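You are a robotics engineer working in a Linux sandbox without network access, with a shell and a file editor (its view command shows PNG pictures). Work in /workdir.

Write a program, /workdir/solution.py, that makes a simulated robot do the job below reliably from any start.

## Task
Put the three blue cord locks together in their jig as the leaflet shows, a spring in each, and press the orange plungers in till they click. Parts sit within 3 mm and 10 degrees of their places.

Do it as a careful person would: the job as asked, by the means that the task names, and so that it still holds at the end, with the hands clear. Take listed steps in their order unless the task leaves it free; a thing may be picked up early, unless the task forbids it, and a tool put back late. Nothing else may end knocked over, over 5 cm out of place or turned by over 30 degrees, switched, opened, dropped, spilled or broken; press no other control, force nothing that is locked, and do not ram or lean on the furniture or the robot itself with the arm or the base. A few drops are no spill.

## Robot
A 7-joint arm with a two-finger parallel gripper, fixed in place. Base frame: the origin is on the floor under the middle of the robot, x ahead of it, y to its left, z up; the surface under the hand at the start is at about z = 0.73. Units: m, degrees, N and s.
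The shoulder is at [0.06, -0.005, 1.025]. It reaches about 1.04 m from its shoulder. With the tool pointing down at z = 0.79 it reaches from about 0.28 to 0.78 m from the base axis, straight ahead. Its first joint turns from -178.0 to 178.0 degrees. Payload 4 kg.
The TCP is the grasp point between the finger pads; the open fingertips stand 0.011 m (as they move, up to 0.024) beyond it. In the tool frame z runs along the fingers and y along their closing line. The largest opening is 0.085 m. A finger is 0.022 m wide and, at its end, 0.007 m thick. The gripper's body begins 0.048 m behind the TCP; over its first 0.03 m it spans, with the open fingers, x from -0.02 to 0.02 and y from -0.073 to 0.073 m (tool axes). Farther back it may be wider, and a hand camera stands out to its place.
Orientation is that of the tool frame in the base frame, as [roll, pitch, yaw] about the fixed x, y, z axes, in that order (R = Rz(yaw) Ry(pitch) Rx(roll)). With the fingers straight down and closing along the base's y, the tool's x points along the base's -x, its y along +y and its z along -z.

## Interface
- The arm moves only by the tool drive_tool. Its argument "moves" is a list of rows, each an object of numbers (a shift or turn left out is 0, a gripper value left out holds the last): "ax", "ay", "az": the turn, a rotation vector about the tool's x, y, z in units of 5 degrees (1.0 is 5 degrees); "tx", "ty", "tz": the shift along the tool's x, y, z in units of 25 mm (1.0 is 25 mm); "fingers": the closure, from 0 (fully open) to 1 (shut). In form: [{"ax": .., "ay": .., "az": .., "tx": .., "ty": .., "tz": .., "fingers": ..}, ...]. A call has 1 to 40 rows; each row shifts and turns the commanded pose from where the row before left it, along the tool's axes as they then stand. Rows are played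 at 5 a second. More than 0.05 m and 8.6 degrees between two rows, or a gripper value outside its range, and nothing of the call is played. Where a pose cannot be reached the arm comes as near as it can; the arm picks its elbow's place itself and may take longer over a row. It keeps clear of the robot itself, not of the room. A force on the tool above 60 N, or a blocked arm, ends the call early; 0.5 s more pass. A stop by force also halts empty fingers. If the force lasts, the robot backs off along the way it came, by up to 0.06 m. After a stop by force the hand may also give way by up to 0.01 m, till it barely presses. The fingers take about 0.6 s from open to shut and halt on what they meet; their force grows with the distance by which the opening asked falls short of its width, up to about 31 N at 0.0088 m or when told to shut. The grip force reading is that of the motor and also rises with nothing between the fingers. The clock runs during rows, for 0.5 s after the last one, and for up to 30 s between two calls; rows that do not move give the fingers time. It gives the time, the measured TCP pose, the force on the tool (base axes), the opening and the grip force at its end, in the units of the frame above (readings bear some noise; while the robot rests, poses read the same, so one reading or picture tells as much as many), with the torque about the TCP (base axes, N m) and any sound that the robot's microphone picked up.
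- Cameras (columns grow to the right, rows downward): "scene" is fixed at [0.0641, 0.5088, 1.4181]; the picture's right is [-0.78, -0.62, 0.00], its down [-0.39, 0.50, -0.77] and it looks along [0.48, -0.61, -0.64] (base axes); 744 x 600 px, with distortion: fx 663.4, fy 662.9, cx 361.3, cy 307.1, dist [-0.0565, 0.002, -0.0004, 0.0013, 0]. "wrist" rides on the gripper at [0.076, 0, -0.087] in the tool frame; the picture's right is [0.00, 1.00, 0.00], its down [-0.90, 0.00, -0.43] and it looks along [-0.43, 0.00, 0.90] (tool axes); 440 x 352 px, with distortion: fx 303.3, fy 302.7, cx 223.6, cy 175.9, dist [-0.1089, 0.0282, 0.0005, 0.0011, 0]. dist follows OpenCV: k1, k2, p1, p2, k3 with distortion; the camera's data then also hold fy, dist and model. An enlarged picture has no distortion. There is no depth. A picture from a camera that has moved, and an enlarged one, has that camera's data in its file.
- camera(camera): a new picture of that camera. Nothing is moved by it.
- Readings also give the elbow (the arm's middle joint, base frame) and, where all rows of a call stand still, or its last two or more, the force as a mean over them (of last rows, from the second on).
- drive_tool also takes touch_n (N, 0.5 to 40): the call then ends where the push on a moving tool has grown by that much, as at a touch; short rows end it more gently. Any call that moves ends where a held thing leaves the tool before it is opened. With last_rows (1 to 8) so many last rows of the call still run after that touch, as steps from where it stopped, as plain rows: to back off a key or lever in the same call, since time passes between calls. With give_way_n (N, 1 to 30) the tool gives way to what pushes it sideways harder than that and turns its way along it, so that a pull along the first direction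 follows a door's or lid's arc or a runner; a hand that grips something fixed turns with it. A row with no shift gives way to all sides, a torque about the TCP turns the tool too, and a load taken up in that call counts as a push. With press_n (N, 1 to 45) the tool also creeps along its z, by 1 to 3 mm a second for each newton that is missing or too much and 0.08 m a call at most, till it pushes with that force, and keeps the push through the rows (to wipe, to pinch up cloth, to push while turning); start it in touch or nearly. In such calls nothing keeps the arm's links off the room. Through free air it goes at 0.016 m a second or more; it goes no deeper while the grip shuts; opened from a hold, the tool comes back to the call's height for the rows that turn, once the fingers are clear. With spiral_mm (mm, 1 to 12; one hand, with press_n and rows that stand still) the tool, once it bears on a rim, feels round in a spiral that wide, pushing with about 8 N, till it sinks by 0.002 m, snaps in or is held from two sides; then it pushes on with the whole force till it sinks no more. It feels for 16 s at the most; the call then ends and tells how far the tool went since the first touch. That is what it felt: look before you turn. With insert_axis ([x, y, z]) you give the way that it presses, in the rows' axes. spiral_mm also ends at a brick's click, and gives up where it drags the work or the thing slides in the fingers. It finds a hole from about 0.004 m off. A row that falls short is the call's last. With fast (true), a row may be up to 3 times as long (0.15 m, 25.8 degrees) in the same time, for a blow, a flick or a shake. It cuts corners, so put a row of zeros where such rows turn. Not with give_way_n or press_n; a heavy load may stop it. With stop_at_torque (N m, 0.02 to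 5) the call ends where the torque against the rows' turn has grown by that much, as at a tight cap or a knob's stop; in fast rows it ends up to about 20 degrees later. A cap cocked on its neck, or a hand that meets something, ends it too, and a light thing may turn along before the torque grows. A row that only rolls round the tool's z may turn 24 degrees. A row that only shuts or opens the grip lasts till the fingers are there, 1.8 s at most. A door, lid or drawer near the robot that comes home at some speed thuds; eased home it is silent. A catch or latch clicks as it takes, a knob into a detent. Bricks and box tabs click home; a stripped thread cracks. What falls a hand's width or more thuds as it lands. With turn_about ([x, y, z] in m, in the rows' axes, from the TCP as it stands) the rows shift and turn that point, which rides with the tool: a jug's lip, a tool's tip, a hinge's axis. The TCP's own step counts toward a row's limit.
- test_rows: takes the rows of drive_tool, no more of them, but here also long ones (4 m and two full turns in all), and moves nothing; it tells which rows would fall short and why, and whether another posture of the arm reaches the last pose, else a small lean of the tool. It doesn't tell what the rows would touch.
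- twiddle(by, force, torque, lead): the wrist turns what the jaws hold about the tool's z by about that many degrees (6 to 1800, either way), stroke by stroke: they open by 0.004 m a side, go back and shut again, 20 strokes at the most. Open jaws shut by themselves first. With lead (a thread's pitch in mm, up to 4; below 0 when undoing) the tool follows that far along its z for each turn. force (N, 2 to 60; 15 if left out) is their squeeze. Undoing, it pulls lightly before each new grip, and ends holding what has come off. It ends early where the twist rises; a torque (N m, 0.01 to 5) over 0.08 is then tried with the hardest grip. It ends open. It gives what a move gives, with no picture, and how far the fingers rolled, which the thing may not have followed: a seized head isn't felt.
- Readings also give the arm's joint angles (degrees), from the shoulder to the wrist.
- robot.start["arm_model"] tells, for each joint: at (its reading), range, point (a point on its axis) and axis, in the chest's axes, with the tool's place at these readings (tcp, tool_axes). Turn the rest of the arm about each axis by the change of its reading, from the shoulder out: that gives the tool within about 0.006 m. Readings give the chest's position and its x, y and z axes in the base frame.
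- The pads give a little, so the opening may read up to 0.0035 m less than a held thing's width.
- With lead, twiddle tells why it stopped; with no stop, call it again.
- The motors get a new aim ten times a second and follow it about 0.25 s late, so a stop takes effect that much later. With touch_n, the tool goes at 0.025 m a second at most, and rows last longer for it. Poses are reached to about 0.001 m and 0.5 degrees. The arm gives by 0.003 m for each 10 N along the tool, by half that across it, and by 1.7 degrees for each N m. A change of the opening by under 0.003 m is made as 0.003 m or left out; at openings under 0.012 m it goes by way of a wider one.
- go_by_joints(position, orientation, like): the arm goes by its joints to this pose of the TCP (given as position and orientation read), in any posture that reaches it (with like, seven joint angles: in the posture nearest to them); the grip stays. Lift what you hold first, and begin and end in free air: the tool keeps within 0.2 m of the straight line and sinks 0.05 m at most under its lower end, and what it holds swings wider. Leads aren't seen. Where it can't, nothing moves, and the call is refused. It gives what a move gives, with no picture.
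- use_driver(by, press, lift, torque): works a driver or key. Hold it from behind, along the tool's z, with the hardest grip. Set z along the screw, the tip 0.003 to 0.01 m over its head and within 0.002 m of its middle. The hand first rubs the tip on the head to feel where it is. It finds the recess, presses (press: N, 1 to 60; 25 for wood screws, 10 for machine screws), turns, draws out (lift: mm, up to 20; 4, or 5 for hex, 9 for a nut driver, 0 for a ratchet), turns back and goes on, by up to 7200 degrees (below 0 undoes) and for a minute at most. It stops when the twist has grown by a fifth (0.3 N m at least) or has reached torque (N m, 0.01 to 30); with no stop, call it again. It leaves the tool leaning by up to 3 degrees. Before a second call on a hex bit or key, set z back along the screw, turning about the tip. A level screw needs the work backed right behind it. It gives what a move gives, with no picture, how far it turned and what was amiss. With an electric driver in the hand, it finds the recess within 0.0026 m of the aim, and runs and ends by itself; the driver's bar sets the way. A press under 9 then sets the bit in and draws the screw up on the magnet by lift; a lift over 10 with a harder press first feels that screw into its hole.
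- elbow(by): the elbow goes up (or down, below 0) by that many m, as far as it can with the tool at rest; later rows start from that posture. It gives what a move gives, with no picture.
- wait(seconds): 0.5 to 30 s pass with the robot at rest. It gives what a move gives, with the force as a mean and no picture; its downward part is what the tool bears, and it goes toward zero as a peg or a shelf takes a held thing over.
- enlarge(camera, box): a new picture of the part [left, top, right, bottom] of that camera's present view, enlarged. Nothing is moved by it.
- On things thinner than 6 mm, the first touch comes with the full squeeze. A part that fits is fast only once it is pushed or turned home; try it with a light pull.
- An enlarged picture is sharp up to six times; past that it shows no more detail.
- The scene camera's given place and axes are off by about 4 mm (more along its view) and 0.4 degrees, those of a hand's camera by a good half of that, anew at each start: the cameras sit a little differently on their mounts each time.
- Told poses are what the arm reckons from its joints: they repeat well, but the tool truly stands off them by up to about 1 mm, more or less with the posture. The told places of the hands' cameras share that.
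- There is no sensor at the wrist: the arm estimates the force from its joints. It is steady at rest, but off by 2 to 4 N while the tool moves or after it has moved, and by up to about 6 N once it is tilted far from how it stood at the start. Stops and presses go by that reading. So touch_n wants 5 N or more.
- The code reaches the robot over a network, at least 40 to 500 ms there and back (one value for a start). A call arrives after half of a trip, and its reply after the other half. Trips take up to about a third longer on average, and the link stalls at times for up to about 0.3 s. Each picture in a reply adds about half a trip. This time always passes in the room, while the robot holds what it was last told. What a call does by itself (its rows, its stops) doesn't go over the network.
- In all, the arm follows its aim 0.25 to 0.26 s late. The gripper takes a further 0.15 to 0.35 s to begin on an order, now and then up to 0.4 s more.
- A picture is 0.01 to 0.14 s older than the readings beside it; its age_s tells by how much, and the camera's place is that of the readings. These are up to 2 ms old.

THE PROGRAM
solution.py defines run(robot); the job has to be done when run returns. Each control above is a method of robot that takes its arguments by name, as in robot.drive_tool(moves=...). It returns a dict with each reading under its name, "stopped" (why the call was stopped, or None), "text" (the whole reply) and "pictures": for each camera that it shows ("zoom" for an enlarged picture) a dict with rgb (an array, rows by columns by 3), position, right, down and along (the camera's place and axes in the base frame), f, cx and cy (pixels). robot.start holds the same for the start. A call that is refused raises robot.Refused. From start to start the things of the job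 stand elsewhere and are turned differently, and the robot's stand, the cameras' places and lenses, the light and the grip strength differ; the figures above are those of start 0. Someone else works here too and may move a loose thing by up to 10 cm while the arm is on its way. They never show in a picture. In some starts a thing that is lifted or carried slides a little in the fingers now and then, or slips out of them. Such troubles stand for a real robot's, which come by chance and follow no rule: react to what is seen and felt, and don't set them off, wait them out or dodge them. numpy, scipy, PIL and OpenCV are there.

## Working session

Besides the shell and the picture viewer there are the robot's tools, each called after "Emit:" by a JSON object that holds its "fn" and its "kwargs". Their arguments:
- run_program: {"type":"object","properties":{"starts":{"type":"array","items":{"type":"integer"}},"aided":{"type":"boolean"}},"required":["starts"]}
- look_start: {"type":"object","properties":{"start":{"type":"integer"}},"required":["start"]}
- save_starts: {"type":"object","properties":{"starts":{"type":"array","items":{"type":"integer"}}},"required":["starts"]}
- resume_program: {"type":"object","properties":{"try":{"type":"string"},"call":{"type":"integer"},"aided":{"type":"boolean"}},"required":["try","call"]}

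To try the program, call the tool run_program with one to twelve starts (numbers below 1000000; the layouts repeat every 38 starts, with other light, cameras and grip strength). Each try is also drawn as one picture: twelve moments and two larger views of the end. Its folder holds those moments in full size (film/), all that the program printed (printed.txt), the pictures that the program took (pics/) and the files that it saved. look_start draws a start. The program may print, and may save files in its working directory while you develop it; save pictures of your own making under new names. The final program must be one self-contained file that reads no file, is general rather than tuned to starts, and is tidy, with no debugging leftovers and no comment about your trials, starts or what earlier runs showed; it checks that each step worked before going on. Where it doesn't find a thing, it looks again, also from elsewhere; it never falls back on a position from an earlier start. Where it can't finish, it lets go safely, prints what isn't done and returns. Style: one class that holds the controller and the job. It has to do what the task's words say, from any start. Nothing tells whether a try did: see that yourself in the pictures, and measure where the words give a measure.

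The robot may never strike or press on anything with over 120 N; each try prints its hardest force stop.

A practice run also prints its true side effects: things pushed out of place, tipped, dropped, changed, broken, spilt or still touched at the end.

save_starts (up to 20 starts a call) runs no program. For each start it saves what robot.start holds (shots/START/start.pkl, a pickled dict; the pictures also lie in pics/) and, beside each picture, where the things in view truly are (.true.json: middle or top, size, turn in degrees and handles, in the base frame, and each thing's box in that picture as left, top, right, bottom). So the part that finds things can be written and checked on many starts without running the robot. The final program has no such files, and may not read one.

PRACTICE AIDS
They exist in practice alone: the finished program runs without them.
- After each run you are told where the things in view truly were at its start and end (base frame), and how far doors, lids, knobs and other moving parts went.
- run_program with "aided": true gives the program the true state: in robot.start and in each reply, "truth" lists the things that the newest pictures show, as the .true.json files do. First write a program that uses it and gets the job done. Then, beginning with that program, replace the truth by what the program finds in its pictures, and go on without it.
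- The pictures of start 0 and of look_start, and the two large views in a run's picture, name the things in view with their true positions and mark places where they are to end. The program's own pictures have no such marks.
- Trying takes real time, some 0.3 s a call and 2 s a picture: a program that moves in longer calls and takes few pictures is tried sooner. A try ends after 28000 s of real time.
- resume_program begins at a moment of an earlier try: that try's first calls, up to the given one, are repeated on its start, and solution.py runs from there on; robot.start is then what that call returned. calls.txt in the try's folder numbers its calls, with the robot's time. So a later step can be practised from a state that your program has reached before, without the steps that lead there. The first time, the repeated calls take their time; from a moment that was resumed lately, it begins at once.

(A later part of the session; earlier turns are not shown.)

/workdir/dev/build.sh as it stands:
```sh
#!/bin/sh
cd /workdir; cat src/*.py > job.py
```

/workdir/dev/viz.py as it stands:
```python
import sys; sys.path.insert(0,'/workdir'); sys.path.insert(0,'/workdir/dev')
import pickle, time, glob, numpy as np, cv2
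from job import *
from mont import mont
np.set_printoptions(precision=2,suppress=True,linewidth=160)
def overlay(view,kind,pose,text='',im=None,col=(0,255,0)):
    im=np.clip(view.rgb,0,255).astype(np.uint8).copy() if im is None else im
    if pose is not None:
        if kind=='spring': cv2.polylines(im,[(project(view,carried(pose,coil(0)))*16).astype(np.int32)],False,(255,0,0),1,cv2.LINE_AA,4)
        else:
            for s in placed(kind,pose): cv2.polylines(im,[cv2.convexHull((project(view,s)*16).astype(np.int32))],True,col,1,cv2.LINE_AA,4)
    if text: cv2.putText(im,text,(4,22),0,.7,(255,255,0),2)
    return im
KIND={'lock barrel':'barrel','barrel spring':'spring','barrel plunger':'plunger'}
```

```bash
cd /workdir && sed -n 401,780p src/e_job.py; cat dev/wrap.py dev/devsol.py dev/ed.py dev/brief.sh
```

```text
                grasp.cost += 3 * sum(np.linalg.norm(carried(tool, PAD_MARKS) - carried(grasp.tool, PAD_MARKS)) < 12
                                      for tool in self.failed_grasps)
                options.append(grasp)
        return min(options, key=lambda option: option.cost, default=None)

    def view_part(self, part, grasp):
        """Measures a part anew from two places over its grasp; tells whether it is still there."""
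        heights, points = self.travel_heights(), self.moving_points()
        yaw, tilt = yaw_and_tilt(grasp.tool)
        axes, rays = tool_axes(yaw, max(tilt, -5)), []
        for back, aside in ((145, 45), (95, 0)):
            options = [pose_of(middle(part.kind, part.pose) + axes @ [0, side * aside, -back], axes) for side in (1, -1)]
            options = [shifted(pose, max(-headroom(heights, pose, points), 0) * Z) for pose in options]
            options = [pose for pose in options if reachable(pose)]
            if options:
                self.travel(min(options, key=lambda pose: np.linalg.norm(pose[:3, 3] - SHOULDER) + 5 * pose[2, 3]))
            else:
                self.look_at(middle(part.kind, part.pose), back + 100)
            if aside:
                self.look_round(middle(part.kind, part.pose), 80)
            pose = self.examine(part.kind, middle(part.kind, part.pose), 12)
            if pose is None and rays:
                self.look_at(middle(part.kind, part.pose), 190, yaws=[yaw])
                pose = self.examine(part.kind, middle(part.kind, part.pose), 12)
            if pose is None:
                continue
            part.pose, camera = pose, (self.tool @ self.told_camera @ self.mount)[:3, 3]
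            rays.append((camera, unit(middle(part.kind, pose) - camera)))
        if len(rays) == 2:
            (first, first_way), (second, second_way) = rays
            lengths = np.linalg.lstsq(np.c_[first_way, -second_way], second - first, rcond=None)[0]
            crossing = second + lengths[1] * second_way
            change = crossing - middle(part.kind, part.pose)
            if (np.linalg.norm(first + lengths[0] * first_way - crossing) < 1.5 and 3.5 < abs(change[2]) < 25
                    and crossing[2] > TABLE + 4 and (map_value(self.heights(15, without=part), crossing) > TABLE)):
                part.pose = shifted(part.pose, change)
        return pose is not None

    def pick(self, part, grasp):
        """Takes a part in the hand and lifts it; returns the grasp that was used."""
        self.set_opening(FULL_OPENING)
        for _ in range(3):
            if not self.view_part(part, grasp):
                self.lose(part)
            viewed, grasp = grasp, self.plan_grasp(part)
            if grasp is None:
                raise RuntimeError(f"the fingers have no room at a {part.kind}")
            if np.abs(viewed.tool - grasp.tool)[:3, :3].max() < 0.6:
                break
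        self.failed_grasps.append(grasp.tool)  # until it has worked
        self.set_opening(grasp.width + 2 * grasp.gap)
        above = shifted(grasp.tool, (GRIP_DEPTH[part.kind] + 16) * Z)
        self.travel(above)
        self.settle(above, within=0.5)
        for _ in range(2):
            if not self.straight(grasp.tool, step=4, touch_n=8):
                self.settle(grasp.tool, within=0.5)
                break
        if self.tool[2, 3] > grasp.tool[2, 3] + 2.5:
            raise RuntimeError(f"the fingers met something at a {part.kind}")
        self.set_opening(0)
        if not -4.5 < self.width - grasp.width < 2.5:
            self.set_opening(grasp.width + 2 * grasp.gap)
            self.rise(35)
            self.lose(part)
        grip = np.linalg.inv(self.tool) @ grasp.part
        grip[1, 3] -= middle(part.kind, grip)[1]
        self.held = Record(kind=part.kind, grip=grip, first_grip=grip, width=grasp.width)
        self.forget(part)
        self.rise(30)
        self.failed_grasps.pop()
        return grasp

    def lose(self, part):
        self.forget(part)
        self.losses.append(Record(kind=part.kind, xy=middle(part.kind, part.pose)[:2]))
        self.last_seen.append(self.losses[-1])
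        raise RuntimeError(f"a {part.kind} is not where it was")

    def measure_grip(self):
        """Measures how the held part sits between the pads, where it may have slid; tells whether it could."""
        kind, axes = self.held.kind, self.tool[:3, :3]
        guess = self.tool @ self.held.first_grip
        view = self.zoom(middle(kind, guess), HEIGHT[kind] + 22)
        if kind == "spring":
            fit = find_coil(view, [guess], 8, [5 * axes[:, 1]])
        else:
            fit = fit_outline(view, kind, guess, [1.5, 0.7, 0.5, 0.7, 1.2, 4], axes, view.fingers)
            turned = [tipped(kind, guess, angle * axes[:, 1]) for angle in range(-30, 31, 10)]
            for start, slack, lead in ((guess, [3, 0.7, 3, 0.7, 3, 4], 0.03),
                                       (match_shape(view, kind, turned, 10)[0].pose, [4, 0.7, 5, 0.7, 12, 4], 0.1)):
                slid = fit_outline(view, kind, start, slack, axes, view.fingers)
                if (slid.score > fit.score + lead
                        and colour_covered(view, kind, slid.pose) > 0.96 * colour_covered(view, kind, fit.pose)):
                    fit = slid
        seen = fit.score > SURE[kind] - 0.1 * (kind == "spring")
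        if seen:
            self.held.grip = np.linalg.inv(self.tool) @ fit.pose
        return seen

    def free_place(self, rest):
        """The tool's pose that puts the held part, with that lean, on a free and handy piece of table."""
        kind, grip = self.held.kind, self.held.grip
        heights = self.heights(12)
        free = cv2.distanceTransform((self.bare & (self.heights(0) <= TABLE)).astype(np.uint8), cv2.DIST_L2, 5)
        spots = self.jig[:2, 3] + np.mgrid[-200:201:20, -300:301:20].reshape(2, -1).T
        reach = np.linalg.norm(spots - SHOULDER[:2], axis=1)
        costs = (np.linalg.norm(spots - self.tool[:2, 3], axis=1) / 2 + np.linalg.norm(spots - self.jig[:2, 3], axis=1) / 2
                 + 8 * np.maximum(60 - map_value(free, spots), 0) + 10 * np.maximum(np.abs(reach - 520) - 130, 0))
        tilt = wrap(rest - lean_of(tool_axes(0) @ grip[:3, 2], 0))
        hand = hand_points(self.held.width, self.held.width + 14)
        for spot in spots[np.argsort(costs)][:60]:
            options = []
            for offset in range(-135, 136, 15):
                axes = tool_axes(bearing(spot) + offset, tilt)
                tool = resting(kind, axes @ grip[:3, :3], spot, TABLE) @ np.linalg.inv(grip)
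                if (map_value(free, spot) > 25 and reachable(tool, 10) and reachable(shifted(tool, 70 * Z), 10)
                        and headroom(heights, tool, hand) > -1):
                    sideways = abs(abs(offset) - 90) * (3 if abs(rest) > 25 or abs(tilt) > 35 else 0.2)
                    options.append((self.turning_to(tool) + sideways, tool))
            if options:
                return min(options, key=lambda option: option[0])[1]
        raise RuntimeError("there is no free place on the table")

    def put_down(self, rest=0.0):
        """Sets the held part on the table with that lean."""
        kind = self.held.kind
        self.measure_grip()
        for _ in range(3):
            goal = self.free_place(rest)
            self.travel(shifted(goal, 70 * Z))
            self.look_round(carried(goal, FINGERTIP * Z), 90)
            pose = goal @ self.held.grip
            if map_value(self.heights(20), middle(kind, pose)) <= TABLE:
                break
        self.measure_grip()
        tilt = wrap(rest - lean_of(tool_axes(0) @ self.held.grip[:3, 2], 0))
        axes = tool_axes(yaw_and_tilt(goal)[0], np.clip(tilt, -42, 60))
        pose = resting(kind, axes @ self.held.grip[:3, :3], middle(kind, pose), TABLE)
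        goal = pose @ np.linalg.inv(self.held.grip)
        self.straight(shifted(goal, 12 * Z), step=12)
        self.settle(shifted(goal, 12 * Z), within=0.6)
        self.straight(shifted(goal, -0.8 * Z), step=2, touch_n=6)
        self.parts.append(Record(kind=kind, pose=pose))
        self.release(14)

    def release(self, room):
        width, self.held = self.held.width, None
        self.set_opening(width + room)
        self.rise(30)

    # ----- Assembling -----

    def seat(self, kind, index):
        pose = self.locks[index].get("barrel", socket_pose(self.jig, index))
        return pose_of([*pose[:2, 3], SEAT[kind]], turn(heading(pose[:3, 0]) * Z))

    def find_seated(self, kind, index):
        """The pose of a barrel or plunger in a lock, or None."""
        seat = self.seat(kind, index)
        view = self.zoom(carried(seat, 24 * Z), 56)
        fit = find_shape(view, "seated " + kind, [seat], 3, [1.5, 1.5, 0.4, 0.3, 0.3, 2], hidden=view.hidden)
        there = fit.score > SURE[kind] and np.linalg.norm(fit.pose[:3, 3] - seat[:3, 3]) < 4
        return fit.pose if there and (kind == "plunger" or mouth_first(view, fit.pose)) else None

    def check_lock(self, kind, index):
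        """Looks whether a part is in its place in a lock, and notes what it saw."""
        seat = self.seat(kind, index)
        yaws = heading(self.jig[:3, 0]) + np.array([0, 180])
        if kind == "spring":
            self.set_opening(40)
            self.look_at(carried(seat, 16 * Z), 180, [3, -6], yaws)
            fit = match_coil(self.zoom(carried(seat, 16 * Z), 26), spun(seat, 60), 2.5)[0]
            pose = fit.pose if fit.score > SURE[kind] else None
        else:
            self.look_at(carried(seat, 24 * Z), 185, [22, -20], yaws)
            pose = self.find_seated(kind, index)
        lock = {other: self.locks[index][other] for other in KINDS[:KINDS.index(kind)]}
        self.locks[index] = lock if pose is None else {**self.locks[index], kind: pose}
        return pose is not None

    def tool_for(self, pose):
        """The tool's pose that has the held part at an upright pose, or turned by half a turn from it."""
        grip = self.held.grip
        if self.held.kind == "spring":
            across = unit(np.cross(grip[:3, 2], -Y))
            grip = pose_of(grip[:3, 3], np.c_[across, np.cross(grip[:3, 2], across), grip[:3, 2]])
        options = [pose @ pose_of(axes=turn(yaw * Z)) @ np.linalg.inv(grip) for yaw in (0, 180)]
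        return min(options, key=lambda tool: self.turning_to(tool) + 1000 * (not reachable(tool)))

    def grip_is_fit(self):
        """Whether enough of the held part stands out, straight enough, to go into the jig."""
        kind = self.held.kind
        hand = carried(np.linalg.inv(self.held.grip), hand_points(self.held.width, self.held.width))
        needed = {"barrel": SOCKET_DEPTH + 2, "spring": 3.5, "plunger": RIM - SEAT["plunger"] + 1}[kind]
        return hand[:, 2].min() > needed and -self.held.grip[2, 2] > np.cos(np.radians(25))

    def insert(self, index):
        """Puts the held part into a lock and lets go of it there."""
        kind = self.held.kind
        mouth = PLATE + SOCKET_DEPTH if kind == "barrel" else RIM
        seat = self.seat(kind, index)
        self.travel(within_reach(self.tool_for(shifted(seat, (mouth + 55 - seat[2, 3]) * Z))))
        if not self.measure_grip() or not self.grip_is_fit():
            raise RuntimeError(f"the {kind} sits badly in the fingers")
        if kind == "barrel":
            fit = self.find_socket(seat, 3)
            found = fit.pose if fit.score > SURE["socket"] else None
        else:
            found = self.find_seated("barrel", index)
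        if found is None:
            self.last_seen += [Record(kind="barrel", xy=seat[:2, 3])] * (kind != "barrel")
            raise RuntimeError(f"the place for the {kind} is not as it should be")
        seat[:2, 3] = middle("socket" if kind == "barrel" else "barrel", found)[:2]
        for offset in [(0, 0), (0, 0), (1.8, 0), (-1.8, 0), (0, 1.3), (0, -1.3), (3.5, 0), (-3.5, 0)]:
            aim = seat @ pose_of([*offset, 0])
            over = shifted(aim, (mouth + 5 - aim[2, 3]) * Z)
            self.straight(self.tool_for(over), step=12)
            if not self.measure_grip() or not self.grip_is_fit():
                raise RuntimeError(f"the {kind} sits badly in the fingers")
            self.settle(self.tool_for(over), self.held.grip[:3, 3])
            snaps = self.snaps
            if self.lower_into(aim):
                if kind == "plunger" and self.snaps > snaps:
                    self.clicked.add(index)
                self.last_seen.append(Record(kind=kind, xy=seat[:2, 3]))
                self.release(10)
                return
        raise RuntimeError(f"the {kind} does not go in")

    def lower_into(self, seat):
        """Lowers the held part till it is home; if it is not, draws it out again."""
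        kind, goal = self.held.kind, self.tool_for(seat)
        if kind == "spring":
            goal = shifted(goal, (RIM + 1.5 - carried(goal, self.moving_points()[:-32])[:, 2].min()) * Z)
        start = self.tool
        for push in (6, 9):
            self.straight(shifted(goal, (0 if kind == "spring" else -2) * Z), step=2, touch_n=push)
            if self.tool[2, 3] < goal[2, 3] + (1 if kind == "spring" else 2.5 if push == 6 else 6):
                return True
        self.straight(start, step=4)
        return False

    def press(self, index):
        """Pushes a plunger down with the shut fingertips till it clicks."""
        if not self.check_lock("plunger", index):
            raise RuntimeError("a plunger is not in its barrel")
        top = carried(self.locks[index]["plunger"], HEIGHT["plunger"] * Z)
        along = heading(self.jig[:3, 0])
        goal = min((pose_of(top + FINGERTIP * Z, tool_axes(yaw)) for yaw in (along, along + 180)), key=self.turning_to)
        self.set_opening(0)
        self.travel(within_reach(shifted(goal, 14 * Z)))
        self.settle(shifted(goal, 6 * Z), within=0.5)
        unloaded, snaps = self.force[2], self.snaps
        self.straight(shifted(goal, -4 * Z), step=1.5, touch_n=8)
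        for _ in range(25):
            if self.snaps > snaps or self.force[2] - unloaded > 32:
                break
            self.play([{"tz": 1.5 / 25}])
        if self.snaps > snaps:
            self.clicked.add(index)
        self.rise(30)

    def in_the_way(self, part):
        along, across, _ = carried(np.linalg.inv(self.jig), middle(part.kind, part.pose))
        return abs(along) < 90 and abs(across) < (30 if part.kind == "spring" else 38)

    def choose(self, kind):
        """The part to handle next and its grasp: one that is on the jig, one of that kind, or one beside such."""
        wanted = [part for part in self.parts if part.kind == kind]
        beside = [part for part in self.parts if part.kind != kind
                  and any(np.linalg.norm(part.pose[:2, 3] - other.pose[:2, 3]) < 70 for other in wanted)]
        for group in ([part for part in self.parts if self.in_the_way(part)], wanted, beside):
            plans = []
            for part in sorted(group, key=lambda part: np.linalg.norm(part.pose[:2, 3] - self.jig[:2, 3])):
                grasp = self.plan_grasp(part)
                if grasp and grasp.cost < 22:
                    plans.append((part, grasp))
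                    if grasp.cost < 3:
                        break
            if plans:
                return min(plans, key=lambda plan: plan[1].cost)
        return None

    def follow_up(self, gone):
        """Finds a part again that was let go or lost: in the lock that it was over, or else around there."""
        for index, lock in enumerate(self.locks):
            over_it = np.linalg.norm(gone.xy - socket_pose(self.jig, index)[:2, 3]) < 25
            if over_it and len(lock) >= KINDS.index(gone.kind):
                if self.check_lock(gone.kind, index) and gone.kind not in lock:
                    return
        if self.missing(gone.kind) > 0:
            self.search_near(gone)

    def look_again(self, kind):
        """Looks for the parts of a kind in the locks and then all over the table."""
        self.tries[kind] += 1
        for index, lock in enumerate(self.locks):
            if len(lock) == KINDS.index(kind) and self.check_lock(kind, index):
                return
        self.set_opening(FULL_OPENING)
        self.duds, self.parts, self.losses = [], [], []
        self.take_stock(self.survey((0, -40, 30)[self.tries[kind] % 3]), 10 * self.tries[kind])

    def advance(self, kind, index):
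        """One step toward having a part of that kind in a lock."""
        self.tries[kind, index] += 1
        choice = self.choose(kind)
        if choice is None:
            self.look_again(kind)
            return
        grasp = self.pick(*choice)
        if self.held.kind == kind and grasp.direct:
            self.insert(index)
        else:
            self.put_down(grasp.rest)

    def step(self):
        """Does the next thing that there is to do; tells whether there was any."""
        if self.jig is None:
            self.tries["jig"] += 1
            if self.tries["jig"] > 2:
                return False
            self.take_stock(self.find_jig(), 8)
            return True
        if self.last_seen:
            self.follow_up(self.last_seen.pop())
            return True
        for kind, index in product(KINDS, range(3)):
            if len(self.locks[index]) == KINDS.index(kind) and self.tries[kind, index] < 14 and self.tries[kind] < 4:
                self.advance(kind, index)
                return True
        for index, lock in enumerate(self.locks):
            if "plunger" in lock and index not in self.clicked and self.tries["press", index] < 3:
                self.tries["press", index] += 1
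                self.press(index)
                return True
        return False

    def recover(self):
        """Gets the hand free and empty after a step that failed."""
        for _ in range(3):
            try:
                if headroom(self.travel_heights(), self.tool, self.moving_points()) < 0:
                    self.rise(30)
                if self.held:
                    lean = lean_of(self.held_pose()[:3, 2], yaw_and_tilt(self.tool)[0])
                    self.put_down(0.0 if abs(lean) < 45 else lean)
                return
            except (RuntimeError, self.robot.Refused) as trouble:
                print("While getting the hand free:", trouble)

    def run(self):
        busy = True
        while busy:
            try:
                busy = self.step()
            except (RuntimeError, self.robot.Refused) as trouble:
                print("Trying again:", trouble)
                self.recover()
        self.rise(max(RIM + 130 - self.tool[2, 3], 0))
        self.report()

    def report(self):
        for index, lock in enumerate(self.locks):
            lacking = [kind for kind in KINDS if kind not in lock]
            if lacking:
                print(f"Not done: lock {index + 1} lacks its {', '.join(lacking)}.")
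            elif index not in self.clicked:
                print(f"Not done: lock {index + 1} was pressed but not heard to click.")
        if len(self.clicked) == 3:
            print("All three cord locks are together.")


def run(robot):
    CordLockJob(robot).run()
"""dev wrapper: logs calls and draws fits"""
import sys, os, time, pickle, traceback
sys.path.insert(0,'/workdir'); sys.path.insert(0,'/workdir/dev')
import numpy as np, cv2
import job
from job import *
from viz import overlay
np.set_printoptions(precision=1,suppress=True,linewidth=200)
LOG=[]; FITS=[]; DEPTH=[0]; CUR=[None]; TAG=['']
def log(*a): LOG.append(' '.join(str(x) for x in a))
def pstr(p):
    return '%s ax%s h%.0f'%(p[:3,3],np.round(p[:3,2],2).tolist(),heading(p[:3,0]))
def hook(name,getkind):
    f=getattr(job,name)
    def g(view,*a,**k):
        DEPTH[0]+=1
        try: r=f(view,*a,**k)
        finally: DEPTH[0]-=1
        if DEPTH[0]==0:
            fit=r[0] if isinstance(r,list) else r; kind=getkind(a); n=len(FITS)
            FITS.append(dict(fn=name,tag=TAG[0],kind=kind,args=a if name!='match_coil' else a,kw=k,rgb=view.rgb.astype(np.uint8),camera=view.camera,lens=view.lens,hidden=np.packbits(view.hidden),pose=fit.pose.copy(),score=fit.score,tool=CUR[0].tool))
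            FITS[-1]['args']=[x for x in a if not(isinstance(x,np.ndarray) and x.dtype==bool)]; FITS[-1]['kw']={q:v for q,v in k.items() if q!='hidden'}
            log('    #%d %s %s %.2f %s'%(n,TAG[0],kind,fit.score,pstr(fit.pose)))
        return r
    setattr(job,name,g)
for n in('find_resting','find_shape','fit_outline'): hook(n,lambda a:a[0])
for n in('find_coil','match_coil'): hook(n,lambda a:'spring')
class Dev(CordLockJob):
    wides=[]
    def take_readings(s,r):
        super().take_readings(r); CUR[0]=s; s.reply=r
        known=('time','position','orientation','contact_force','wrist_torque','width','grip_force','joint angles','elbow','joints allow','chest','mean force')
        ex=[l for l in r['text'].split('\n') if not l.startswith(known)]
        if ex or r['stopped']: log('      t%.0f'%r['time'],s.tool[:3,3],'F',s.force,'w%.1f'%s.width,r['stopped'],str(ex)[:200])
    def read_views(s,views):
        s.wides.append([dict(rgb=v.rgb.astype(np.uint8),camera=v.camera,lens=v.lens,hidden=np.packbits(v.hidden)) for v in views])
        r=super().read_views(views); log('    wide%d'%(len(s.wides)-1),[(x.kind[0],*x.xy.astype(int).tolist(),round(float(x.strength),2)) for x in r[:12]]); return r
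def trace(name,after=None):
    f=getattr(Dev,name)
    def g(s,*a,**k):
        old=TAG[0]; TAG[0]=name
        if after is None: log('t%.0f'%s.reply['time'],name,*[x.kind+str(middle(x.kind,x.pose) if hasattr(x,'pose') else x.xy) if hasattr(x,'kind') else x for x in a if isinstance(x,(int,float,str)) or hasattr(x,'kind')])
        try: r=f(s,*a,**k)
        except Exception as e:
            if not getattr(e,'seen',0): log('  !!',name,repr(e)[:200],s.tool[:3,3],s.joints); e.seen=1
            raise
        finally: TAG[0]=old
        if after: log('  ',name,after(s,r,*a))
        return r
    setattr(Dev,name,g)
for n in 'survey scan_jig search_near pick put_down insert check_lock press recover check_spot look_again unfold'.split(): trace(n)
trace('calibrate',lambda s,r,*a:(r,s.jig is not None and pstr(s.jig),s.mount[:3,3],np.round(Rotation.from_matrix(s.mount[:3,:3]).as_rotvec(degrees=True),2).tolist(),'leaflet',pstr(s.leaflet)))
trace('plan_grasp',lambda s,r,p:r and '%s %s yaw/tilt %s gap %d direct %s rest %d cost %.1f'%(p.kind,carried(r.tool,24*Z),np.array(yaw_and_tilt(r.tool)),r.gap,r.direct,r.rest,r.cost))
trace('measure_grip',lambda s,r:(r,pstr(s.held.grip),'w%.1f'%s.width))
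trace('lower_into',lambda s,r,seat:(r,'foot-seat',s.held_pose()[:3,3]-seat[:3,3],'F',s.force))
def main(robot,cls=Dev):
    t0=time.time(); j=cls(robot)
    try: j.run()
    except Exception: log(traceback.format_exc()); print(traceback.format_exc()[-700:])
    log('end t%.0f real %.0f cpu %.0f'%(j.reply['time'],time.time()-t0,time.process_time())); print(LOG[-1])
    open('log.txt','w').write('\n'.join(LOG)+'\n')
    pickle.dump(dict(fits=FITS,wides=j.wides,jig=j.jig,leaflet=j.leaflet),open('fits.pkl','wb'))
import sys
sys.path.insert(0,'/workdir/dev')
from wrap import *
def run(robot): main(robot)
def sub(f,a,b,n=1):
    p='/workdir/src/'+{'a':'a_base','b':'b_vision','c':'c_survey','d':'d_arm','e':'e_job'}[f]+'.py'
    s=open(p).read(); assert s.count(a)>=1,('missing',a[:60]); assert n==0 or s.count(a)==n,('count',s.count(a),a[:60])
    open(p,'w').write(s.replace(a,b))
def func(f,name,new):
    """replace a def (with its indentation) up to the next def/comment at the same or lower indentation"""
    import re
    p='/workdir/src/'+{'a':'a_base','b':'b_vision','c':'c_survey','d':'d_arm','e':'e_job'}[f]+'.py'
    s=open(p).read(); m=re.search(r'^( {0,4})def %s\('%name,s,re.M); ind=len(m.group(1))
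    e=re.compile(r'\n\n+ {0,%d}\S'%ind).search(s,m.end()); e=e.start() if e else len(s.rstrip('\n'))
    open(p,'w').write(s[:m.start()]+new.strip('\n')+s[e:] if new.strip() else s[:m.start()].rstrip('\n')+s[e:])
#!/bin/sh
# brief view of a log
grep -v -e '#[0-9]* calibrate' -e wide -e check_spot -e '#[0-9]* measure_grip' "$1/log.txt" | cut -c1-${2:-170}
```

```bash
cd /workdir && dev/build.sh; cp job.py solution.py; grep -n "check_lock\|insert\|lower_into" runs/014_start2/log.txt | head -60; sed -n 185,225p runs/014_start2/calls.txt | cut -c1-150
```

```text
44:t127 insert 0
48:    #28 insert socket 0.80 [609.1  76.8 738.2] ax[-0.0, -0.0, 1.0] h90
53:   lower_into (True, 'foot-seat', array([ 0. , -0.6,  0.2]), 'F', array([ 0. , -2.8,  6.4]))
54:t143 check_lock barrel 0
55:    #31 check_lock seated barrel 0.86 [609.2  76.6 738.1] ax[-0.0, -0.0, 1.0] h88
62:t173 insert 1
66:    #36 insert socket 0.78 [609.  132.  738.2] ax[-0.0, -0.0, 1.0] h90
70:   lower_into (True, 'foot-seat', array([ 0.2, -0.5,  0. ]), 'F', array([-3. ,  1.2,  4.6]))
71:t192 check_lock barrel 1
72:    #39 check_lock seated barrel 0.84 [609.3 130.8 738. ] ax[-0.0, 0.0, 1.0] h89
79:t218 insert 2
83:    #44 insert socket 0.78 [608.7 187.  738.2] ax[-0.0, -0.0, 1.0] h90
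87:   lower_into (True, 'foot-seat', array([-0. , -0.1,  0.4]), 'F', array([-2.1,  0.2,  4.3]))
88:t236 check_lock barrel 2
89:    #47 check_lock seated barrel 0.83 [609.  186.8 738. ] ax[-0.0, 0.0, 1.0] h88
96:t259 insert 0
99:    #51 insert seated barrel 0.83 [609.2  76.8 738.1] ax[-0.0, -0.0, 1.0] h87
102:   lower_into (True, 'foot-seat', array([ 0.7,  0.1, 28.6]), 'F', array([-1.1,  1.4,  0.6]))
103:t272 check_lock spring 0
104:    #53 check_lock spring 0.89 [609.7  75.9 741. ] ax[0.0, 0.0, 1.0] h88
113:t300 insert 1
116:    #58 insert seated barrel 0.81 [609.2 131.1 738. ] ax[-0.0, 0.0, 1.0] h89
119:   lower_into (True, 'foot-seat', array([ 0. ,  0.6, 27.9]), 'F', array([-1. ,  1.1,  0.4]))
120:t317 check_lock spring 1
121:    #60 check_lock spring 0.68 [609.7 128.4 741. ] ax[0.0, 0.0, 1.0] h-151
128:t346 insert 2
131:    #64 insert seated barrel 0.81 [608.9 186.7 738. ] ax[-0.0, 0.0, 1.0] h87
134:   lower_into (True, 'foot-seat', array([ 0.5,  0.1, 28.6]), 'F', array([-1.4,  1. ,  0.4]))
135:t362 check_lock spring 2
136:    #66 check_lock spring 0.90 [609.2 186.1 741. ] ax[0.0, 0.0, 1.0] h-32
143:t389 insert 0
147:    #71 insert seated barrel 0.81 [609.4  76.7 738.1] ax[-0.0, -0.0, 1.0] h87
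151:   lower_into (True, 'foot-seat', array([-0. , -0.1,  0.8]), 'F', array([-1.8, -0.2,  3.5]))
152:t405 check_lock plunger 0
153:    #74 check_lock seated plunger 0.92 [609.8  75.7 757.6] ax[-0.0, 0.0, 1.0] h89
160:t433 insert 1
164:    #79 insert seated barrel 0.80 [609.2 130.9 738. ] ax[-0.0, 0.0, 1.0] h89
168:   lower_into (True, 'foot-seat', array([ 0.3, -0. ,  1.1]), 'F', array([-2.6,  1.4,  3.3]))
169:t449 check_lock plunger 1
170:    #82 check_lock seated plunger 0.91 [609.5 130.  757.6] ax[-0.0, 0.0, 1.0] h90
177:t478 insert 2
181:    #87 insert seated barrel 0.88 [608.6 186.8 738.1] ax[-0.0, 0.0, 1.0] h88
185:   lower_into (True, 'foot-seat', array([0.2, 0.2, 0.9]), 'F', array([-1.5, -0.2,  4.8]))
186:t501 check_lock plunger 2
187:    #90 check_lock seated plunger 0.96 [608.9 187.6 757.6] ax[0.0, -0.0, 1.0] h84
189:t503 check_lock plunger 0
190:    #91 check_lock seated plunger 0.96 [609.5  77.  757.6] ax[-0.0, -0.0, 1.0] h89
194:t526 check_lock plunger 1
195:    #92 check_lock seated plunger 0.96 [609.4 131.3 757.6] ax[-0.0, -0.0, 1.0] h90
199:t548 check_lock plunger 2
200:    #93 check_lock seated plunger 0.96 [609.  187.5 757.6] ax[0.0, -0.0, 1.0] h84
185 300.5 s drive_tool
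186 304.3 s drive_tool
187 304.6 s enlarge
188 305.1 s enlarge
189 307.0 s drive_tool
190 307.4 s enlarge
191 308.6 s drive_tool
192 309.6 s drive_tool
193 310.7 s drive_tool
194 311.7 s drive_tool
195 313.8 s drive_tool
196 315.2 s drive_tool
197 316.6 s drive_tool
198 318.0 s drive_tool
199 320.3 s drive_tool
200 320.7 s enlarge
201 322.9 s drive_tool
202 326.8 s drive_tool
203 327.1 s enlarge
204 327.9 s enlarge
205 330.4 s drive_tool
206 330.7 s enlarge
207 333.1 s drive_tool
208 335.4 s drive_tool
209 336.4 s drive_tool
210 338.6 s drive_tool
211 339.7 s drive_tool
212 340.7 s drive_tool
213 341.8 s drive_tool
214 342.9 s drive_tool
215 344.5 s drive_tool
216 345.9 s drive_tool
217 350.2 s drive_tool
218 350.4 s enlarge
219 351.0 s enlarge
220 352.9 s drive_tool
221 353.2 s enlarge
222 354.5 s drive_tool
223 355.6 s drive_tool
224 356.6 s drive_tool
225 357.6 s drive_tool
```

Emit:
{"fn": "run_program", "kwargs": {"starts": [18,29,33,32]}}

```text
start 18: the program ran to its end; ended at 826 s after 494 calls; force stops 0; side effects: none; picture: runs/017_start18/film.png
truly, at the start (base frame, m): lock barrel middle [0.517, 0.145, 0.748], turned 141.0 degrees; barrel spring middle [0.389, -0.066, 0.738], turned 95.0 degrees; lock barrel middle [0.741, -0.143, 0.748], turned -96.0 degrees; barrel spring middle [0.56, -0.046, 0.738], turned 99.0 degrees; lock barrel middle [0.656, 0.062, 0.748], turned -35.0 degrees; barrel spring middle [0.512, 0.097, 0.738], turned 144.0 degrees; barrel plunger middle [0.485, -0.203, 0.746], turned 130.0 degrees; barrel plunger middle [0.589, -0.152, 0.746], turned 50.0 degrees; barrel plunger middle [0.498, -0.125, 0.746], turned -44.0 degrees; peg block middle [0.472, 0.041, 0.739], turned -102.0 degrees
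truly, at the end (base frame, m): lock barrel middle [0.608, 0.03, 0.756], turned 89.0 degrees; lock barrel middle [0.608, 0.084, 0.756], turned -90.0 degrees; lock barrel middle [0.608, -0.025, 0.756], turned -90.0 degrees; barrel plunger middle [0.608, 0.084, 0.773], turned 91.0 degrees; barrel plunger middle [0.608, -0.025, 0.773], turned 91.0 degrees; barrel plunger middle [0.608, 0.03, 0.773], turned -91.0 degrees; peg block middle [0.472, 0.041, 0.739], turned -102.0 degrees; barrel lock leaflet middle [0.86, 0.125, 0.863], turned -89.0 degrees; red buckle socket middle [0.583, 0.448, 0.736], turned -82.0 degrees; box of d rings middle [0.918, -0.182, 0.83], turned -87.0 degrees; box of cord ends middle [0.918, -0.182, 0.79], turned -92.0 degrees; box of barrels middle [0.918, -0.182, 0.75], turned -90.0 degrees
Trying again: the barrel left the fingers
Trying again: a plunger is not where it was
Trying again: a plunger is not where it was
Trying again: a plunger is not where it was
All three cord locks are together.

start 29: the program ran to its end; ended at 694 s after 504 calls; force stops 0; side effects: none; picture: runs/017_start29/film.png
truly, at the start (base frame, m): lock barrel middle [0.699, 0.091, 0.748], turned -46.0 degrees; barrel spring middle [0.605, 0.005, 0.746], turned 106.0 degrees; lock barrel middle [0.575, 0.325, 0.748], turned -119.0 degrees; barrel spring middle [0.556, -0.041, 0.738], turned -62.0 degrees; lock barrel middle [0.668, -0.006, 0.748], turned -69.0 degrees; barrel spring middle [0.509, -0.209, 0.738], turned -18.0 degrees; barrel plunger middle [0.598, -0.147, 0.746], turned -93.0 degrees; barrel plunger middle [0.46, -0.086, 0.746], turned -88.0 degrees; barrel plunger middle [0.664, -0.132, 0.746], turned -121.0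 degrees; peg block middle [0.478, 0.03, 0.739], turned -90.0 degrees; barrel lock leaflet middle [0.843, 0.114, 0.863], turned -86.0 degrees
truly, at the end (base frame, m): lock barrel middle [0.608, 0.03, 0.756], turned -90.0 degrees; lock barrel middle [0.608, 0.085, 0.756], turned -90.0 degrees; lock barrel middle [0.608, -0.025, 0.756], turned -89.0 degrees; barrel plunger middle [0.608, -0.025, 0.773], turned -89.0 degrees; barrel plunger middle [0.608, 0.03, 0.773], turned -90.0 degrees; barrel plunger middle [0.608, 0.085, 0.773], turned -89.0 degrees; peg block middle [0.478, 0.03, 0.739], turned -90.0 degrees; barrel lock leaflet middle [0.843, 0.114, 0.863], turned -86.0 degrees; red buckle socket middle [0.583, 0.448, 0.736], turned -82.0 degrees; box of d rings middle [0.918, -0.182, 0.83], turned -87.0 degrees; box of cord ends middle [0.918, -0.182, 0.79], turned -92.0 degrees; box of barrels middle [0.918, -0.182, 0.75], turned -90.0 degrees
Trying again: the barrel left the fingers
Trying again: the plunger left the fingers
All three cord locks are together.

start 33: the program ran to its end; ended at 621 s after 469 calls; force stops 0; side effects: none; picture: runs/017_start33/film.png
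truly, at the start (base frame, m): lock barrel middle [0.775, 0.156, 0.748], turned -107.0 degrees; barrel spring middle [0.634, 0.295, 0.738], turned -52.0 degrees; lock barrel middle [0.644, -0.039, 0.748], turned -154.0 degrees; barrel spring middle [0.709, 0.164, 0.744], turned 178.0 degrees; lock barrel middle [0.686, 0.274, 0.748], turned -106.0 degrees; barrel spring middle [0.811, 0.265, 0.738], turned -66.0 degrees; barrel plunger middle [0.632, 0.091, 0.746], turned 174.0 degrees; barrel plunger middle [0.516, 0.099, 0.746], turned -79.0 degrees; barrel plunger middle [0.587, 0.186, 0.746], turned -21.0 degrees
truly, at the end (base frame, m): lock barrel middle [0.708, 0.136, 0.756], turned -89.0 degrees; lock barrel middle [0.708, 0.025, 0.756], turned -90.0 degrees; lock barrel middle [0.708, 0.081, 0.756], turned -89.0 degrees; barrel plunger middle [0.708, 0.025, 0.773], turned 90.0 degrees; barrel plunger middle [0.708, 0.136, 0.773], turned -89.0 degrees; barrel plunger middle [0.708, 0.081, 0.773], turned -89.0 degrees; peg block middle [0.578, 0.08, 0.739], turned -90.0 degrees; barrel lock leaflet middle [0.952, 0.156, 0.863], turned -93.0 degrees; red buckle socket middle [0.683, 0.498, 0.736], turned -82.0 degrees; box of d rings middle [1.018, -0.132, 0.83], turned -87.0 degrees; box of cord ends middle [1.018, -0.132, 0.79], turned -92.0 degrees
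All three cord locks are together.

start 32: the program ran to its end; ended at 778 s after 484 calls; force stops 0; side effects: none; picture: runs/017_start32/film.png
truly, at the start (base frame, m): lock barrel middle [0.604, 0.17, 0.748], turned 105.0 degrees; barrel spring middle [0.583, -0.113, 0.736], turned 81.0 degrees; lock barrel middle [0.669, 0.121, 0.748], turned 59.0 degrees; barrel spring middle [0.777, -0.131, 0.738], turned 66.0 degrees; lock barrel middle [0.826, 0.139, 0.748], turned 84.0 degrees; barrel spring middle [0.696, 0.034, 0.738], turned 146.0 degrees; barrel plunger middle [0.66, -0.242, 0.746], turned 125.0 degrees; barrel plunger middle [0.817, -0.063, 0.746], turned 164.0 degrees; barrel plunger middle [0.55, 0.02, 0.746], turned -59.0 degrees; peg block middle [0.625, -0.117, 0.739], turned -104.0 degrees
truly, at the end (base frame, m): lock barrel middle [0.758, -0.02, 0.756], turned 90.0 degrees; lock barrel middle [0.758, -0.075, 0.756], turned 90.0 degrees; lock barrel middle [0.758, 0.035, 0.756], turned 91.0 degrees; barrel plunger middle [0.758, -0.02, 0.773], turned 90.0 degrees; barrel plunger middle [0.758, 0.035, 0.773], turned 90.0 degrees; barrel plunger middle [0.758, -0.075, 0.773], turned -89.0 degrees; peg block middle [0.625, -0.117, 0.739], turned -104.0 degrees; barrel lock leaflet middle [1.015, 0.054, 0.863], turned -86.0 degrees; red buckle socket middle [0.733, 0.398, 0.736], turned -82.0 degrees; box of d rings middle [1.068, -0.232, 0.83], turned -87.0 degrees; box of cord ends middle [1.068, -0.232, 0.79], turned -92.0 degrees; box of barrels middle [1.068, -0.232, 0.75], turned -90.0 degrees
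All three cord locks are together.
```

```bash
cd /workdir && python3 dev/show.py runs/014_start2 53 60 66; cat dev/show.py | head -40; cat dev/lib.py; cat /tmp/e.py
```

```text
from viz import *
def load(d): return pickle.load(open(d+'/fits.pkl','rb'))
def V(f): return Record(rgb=f['rgb'].astype(np.float32),camera=f['camera'],lens=f['lens'],hidden=np.unpackbits(f['hidden'])[:f['rgb'][...,0].size].reshape(f['rgb'].shape[:2])>0)
def pic(f,n):
    v=V(f); im=overlay(v,f['kind'],f['pose'],'%s %s %.2f'%(n,f['tag'][:9],f['score']))
    cv2.drawContours(im,cv2.findContours(v.hidden.astype(np.uint8),cv2.RETR_LIST,1)[0],-1,(255,0,255),1); return im
if __name__=='__main__':
    D=load(sys.argv[1]); ims=[]
    for a in sys.argv[2:]:
        if a[0]=='w':
            for f in D['wides'][int(a[1:])]:
                im=f['rgb'].copy(); cv2.drawContours(im,cv2.findContours(V(f).hidden.astype(np.uint8),cv2.RETR_LIST,1)[0],-1,(255,0,255),1); ims.append(im)
        elif a[0].isdigit():
            r=[int(x) for x in a.split('-')]
            ims+=[pic(D['fits'][n],n) for n in range(r[0],min(r[-1]+1,len(D['fits'])))]
        else: ims+=[pic(f,n) for n,f in enumerate(D['fits']) if f['tag']==a]
    c=min(len(ims),4) if len(ims)<=8 else 6 if len(ims)<=24 else 8; w=min(440,1600//c); mont(ims,cols=c,w=w,h=w*4//5)
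import numpy as np, pickle, os
from scipy.spatial.transform import Rotation as Rot
np.set_printoptions(precision=4,suppress=True,linewidth=160)
def tool(yaw, tilt=0.):
    """yaw: heading of the tool x axis (camera side); tilt about tool y"""
    return (Rot.from_euler('z',yaw,degrees=True)*Rot.from_euler('x',180,degrees=True)*Rot.from_euler('y',tilt,degrees=True)).as_matrix()
class Dev:
    def __init__(s,robot):
        s.r=robot; s.take(robot.start); s.f=0.; s.log=[]
    def take(s,r):
        if 'position' in r:
            s.last=r; s.p=np.array(r['position']); s.R=Rot.from_euler('xyz',r['orientation'],degrees=True).as_matrix()
        return r
    def rows(s,p,R,step=0.045,ang=8.,p0=None,R0=None):
        p0=s.p if p0 is None else p0; R0=s.R if R0 is None else R0
        rv=Rot.from_matrix(R0.T@R).as_rotvec(degrees=True)
        n=max(1,int(np.ceil(np.linalg.norm(p-p0)/step)),int(np.ceil(np.linalg.norm(rv)/ang)))
        out=[];Rc=R0
        for i in range(n):
            t=Rc.T@(p-p0)/n/0.025; a=rv/n/5
            out.append(dict(tx=t[0],ty=t[1],tz=t[2],ax=a[0],ay=a[1],az=a[2]))
            Rc=Rc@Rot.from_rotvec(rv/n,degrees=True).as_matrix()
        return [{k:float(v) for k,v in o.items()} for o in out]
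    def go(s,p,R=None,step=0.045,quiet=False,fingers=None,**kw):
        p=np.array(p,float); R=s.R if R is None else R
        rows=s.rows(p,R,step)
        if fingers is not None: rows[0]['fingers']=fingers
        for i in range(0,len(rows),40):
            r=s.take(s.r.drive_tool(moves=rows[i:i+40],**kw))
        if not quiet: print('go',p,'err mm',(s.p-p)*1000,'deg',Rot.from_matrix(R.T@s.R).as_rotvec(degrees=True),r['stopped'],r['joint angles'],'F',r['contact_force'],'w',r['width'],r['grip_force'],'t',r['time'],s.extra(r))
        return r
    def extra(s,r):
        known=('time','position','orientation','contact_force','wrist_torque','width','grip_force','joint angles','elbow','joints allow','chest')
        return [l for l in r['text'].split('\n') if not l.startswith(known)]
    def grip(s,f,n=1):
        r=s.take(s.r.drive_tool(moves=[{'fingers':f}]*n)); print('grip',f,r['width'],r['grip_force'],r['contact_force'],r['time'],s.extra(r)); return r
    def cam(s,name):
        if name=='scene': return s.r.start['pictures']['scene']
        c=s.r.start['pictures']['wrist']; R0=Rot.from_euler('xyz',s.r.start['orientation'],degrees=True).as_matrix()
        M=s.R@R0.T
        return dict(c,position=s.p+M@(c['position']-s.r.start['position']),right=M@c['right'],down=M@c['down'],along=M@c['along'])
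    def zoom(s,name,P,size,tag=''):
        c=s.cam(name); d=np.array(P)-c['position']; z=d@c['along']; x=d@c['right']/z; y=d@c['down']/z
        k=c['dist']; r2=x*x+y*y; g=1+k[0]*r2+k[1]*r2*r2
        u=c['cx']+c['f']*x*g; v=c['cy']+c['fy']*y*g; h=c['f']*size/2/z
        H,W=c['rgb'].shape[:2]
        box=[int(max(0,u-h*1.25)),int(max(0,v-h)),int(min(W,u+h*1.25)),int(min(H,v+h))]
        r=s.r.enlarge(camera=name,box=box); pic=r['pictures']['zoom']
        s.log.append(dict(tag=tag,pic=pic,p=s.p,R=s.R,P=np.array(P),box=box,cam=name,width=s.last['width'],truth=r.get('truth')))
        return pic
    def full(s,name,tag=''):
        r=s.r.camera(camera=name); pic=r['pictures'][name]
        s.log.append(dict(tag=tag,pic=pic,p=s.p,R=s.R,cam=name,width=s.last['width'],truth=r.get('truth')))
        return pic
    def save(s,n='log.pkl'):
        pickle.dump(s.log,open(n,'wb'))
def bp(c,u,v,z):
    x=(u-c['cx'])/c['f']; y=(v-c['cy'])/c.get('fy',c['f'])
    d=np.array(c['along'])+x*np.array(c['right'])+y*np.array(c['down'])
    return np.array(c['position'])+d*(z-c['position'][2])/d[2]
def campose(X,dist,yaw,tilt,off=0):
    """tool pose so that X is on the camera axis (off: degrees above the axis)"""
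    R=tool(yaw,tilt); a=np.radians(25.6-off)
    return np.array(X)-R@(np.array([0.076,0,-0.087])+dist*np.array([-np.sin(a),0,np.cos(a)])),R
import sys,glob; sys.path.insert(0,'/workdir');sys.path.insert(0,'/workdir/dev')
from show import *
from multiprocessing import Pool
np.set_printoptions(precision=1,suppress=True,linewidth=200)
I=[(d,n,f) for d in sorted(glob.glob('runs/01[3-9]_*')) for n,f in enumerate(load(d)['fits']) if f['kind']=='spring' and f['tag']=='check_lock' and f['score']>.5]
def work(it):
    d,n,f=it; v=V(f); seat=f['args'][0][0]
    fit=find_coil(v,[tipped('spring',seat,a*seat[:3,1]) for a in(-16,-8,0,8,16)],3.5,[2*seat[:3,1],2*seat[:3,0]])
    r=np.linalg.inv(seat)@fit.pose
    return fit.score,fit.pose,np.degrees(np.arcsin(r[:2,2])),middle('spring',r)[:2]
R=Pool(2).map(work,I); L=np.array([np.hypot(*r[2]) for r in R]); print(len(R),np.histogram(L,[0,1,3,5,7,9,11,14,17,30])[0])
ims=[]
for i in np.argsort(-L)[:12]:
    d,n,f=I[i]; r=R[i]; print(d[-11:],n,round(f['score'],2),round(r[0],2),r[2],r[3])
for i in list(np.argsort(-L)[:3])+[np.argsort(L)[5]]:
    d,n,f=I[i]; ims.append(np.clip(255*(f['rgb']/255)**.6,0,255).astype(np.uint8)[:,40:400])
mont(ims,cols=4,w=400,h=390)
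```

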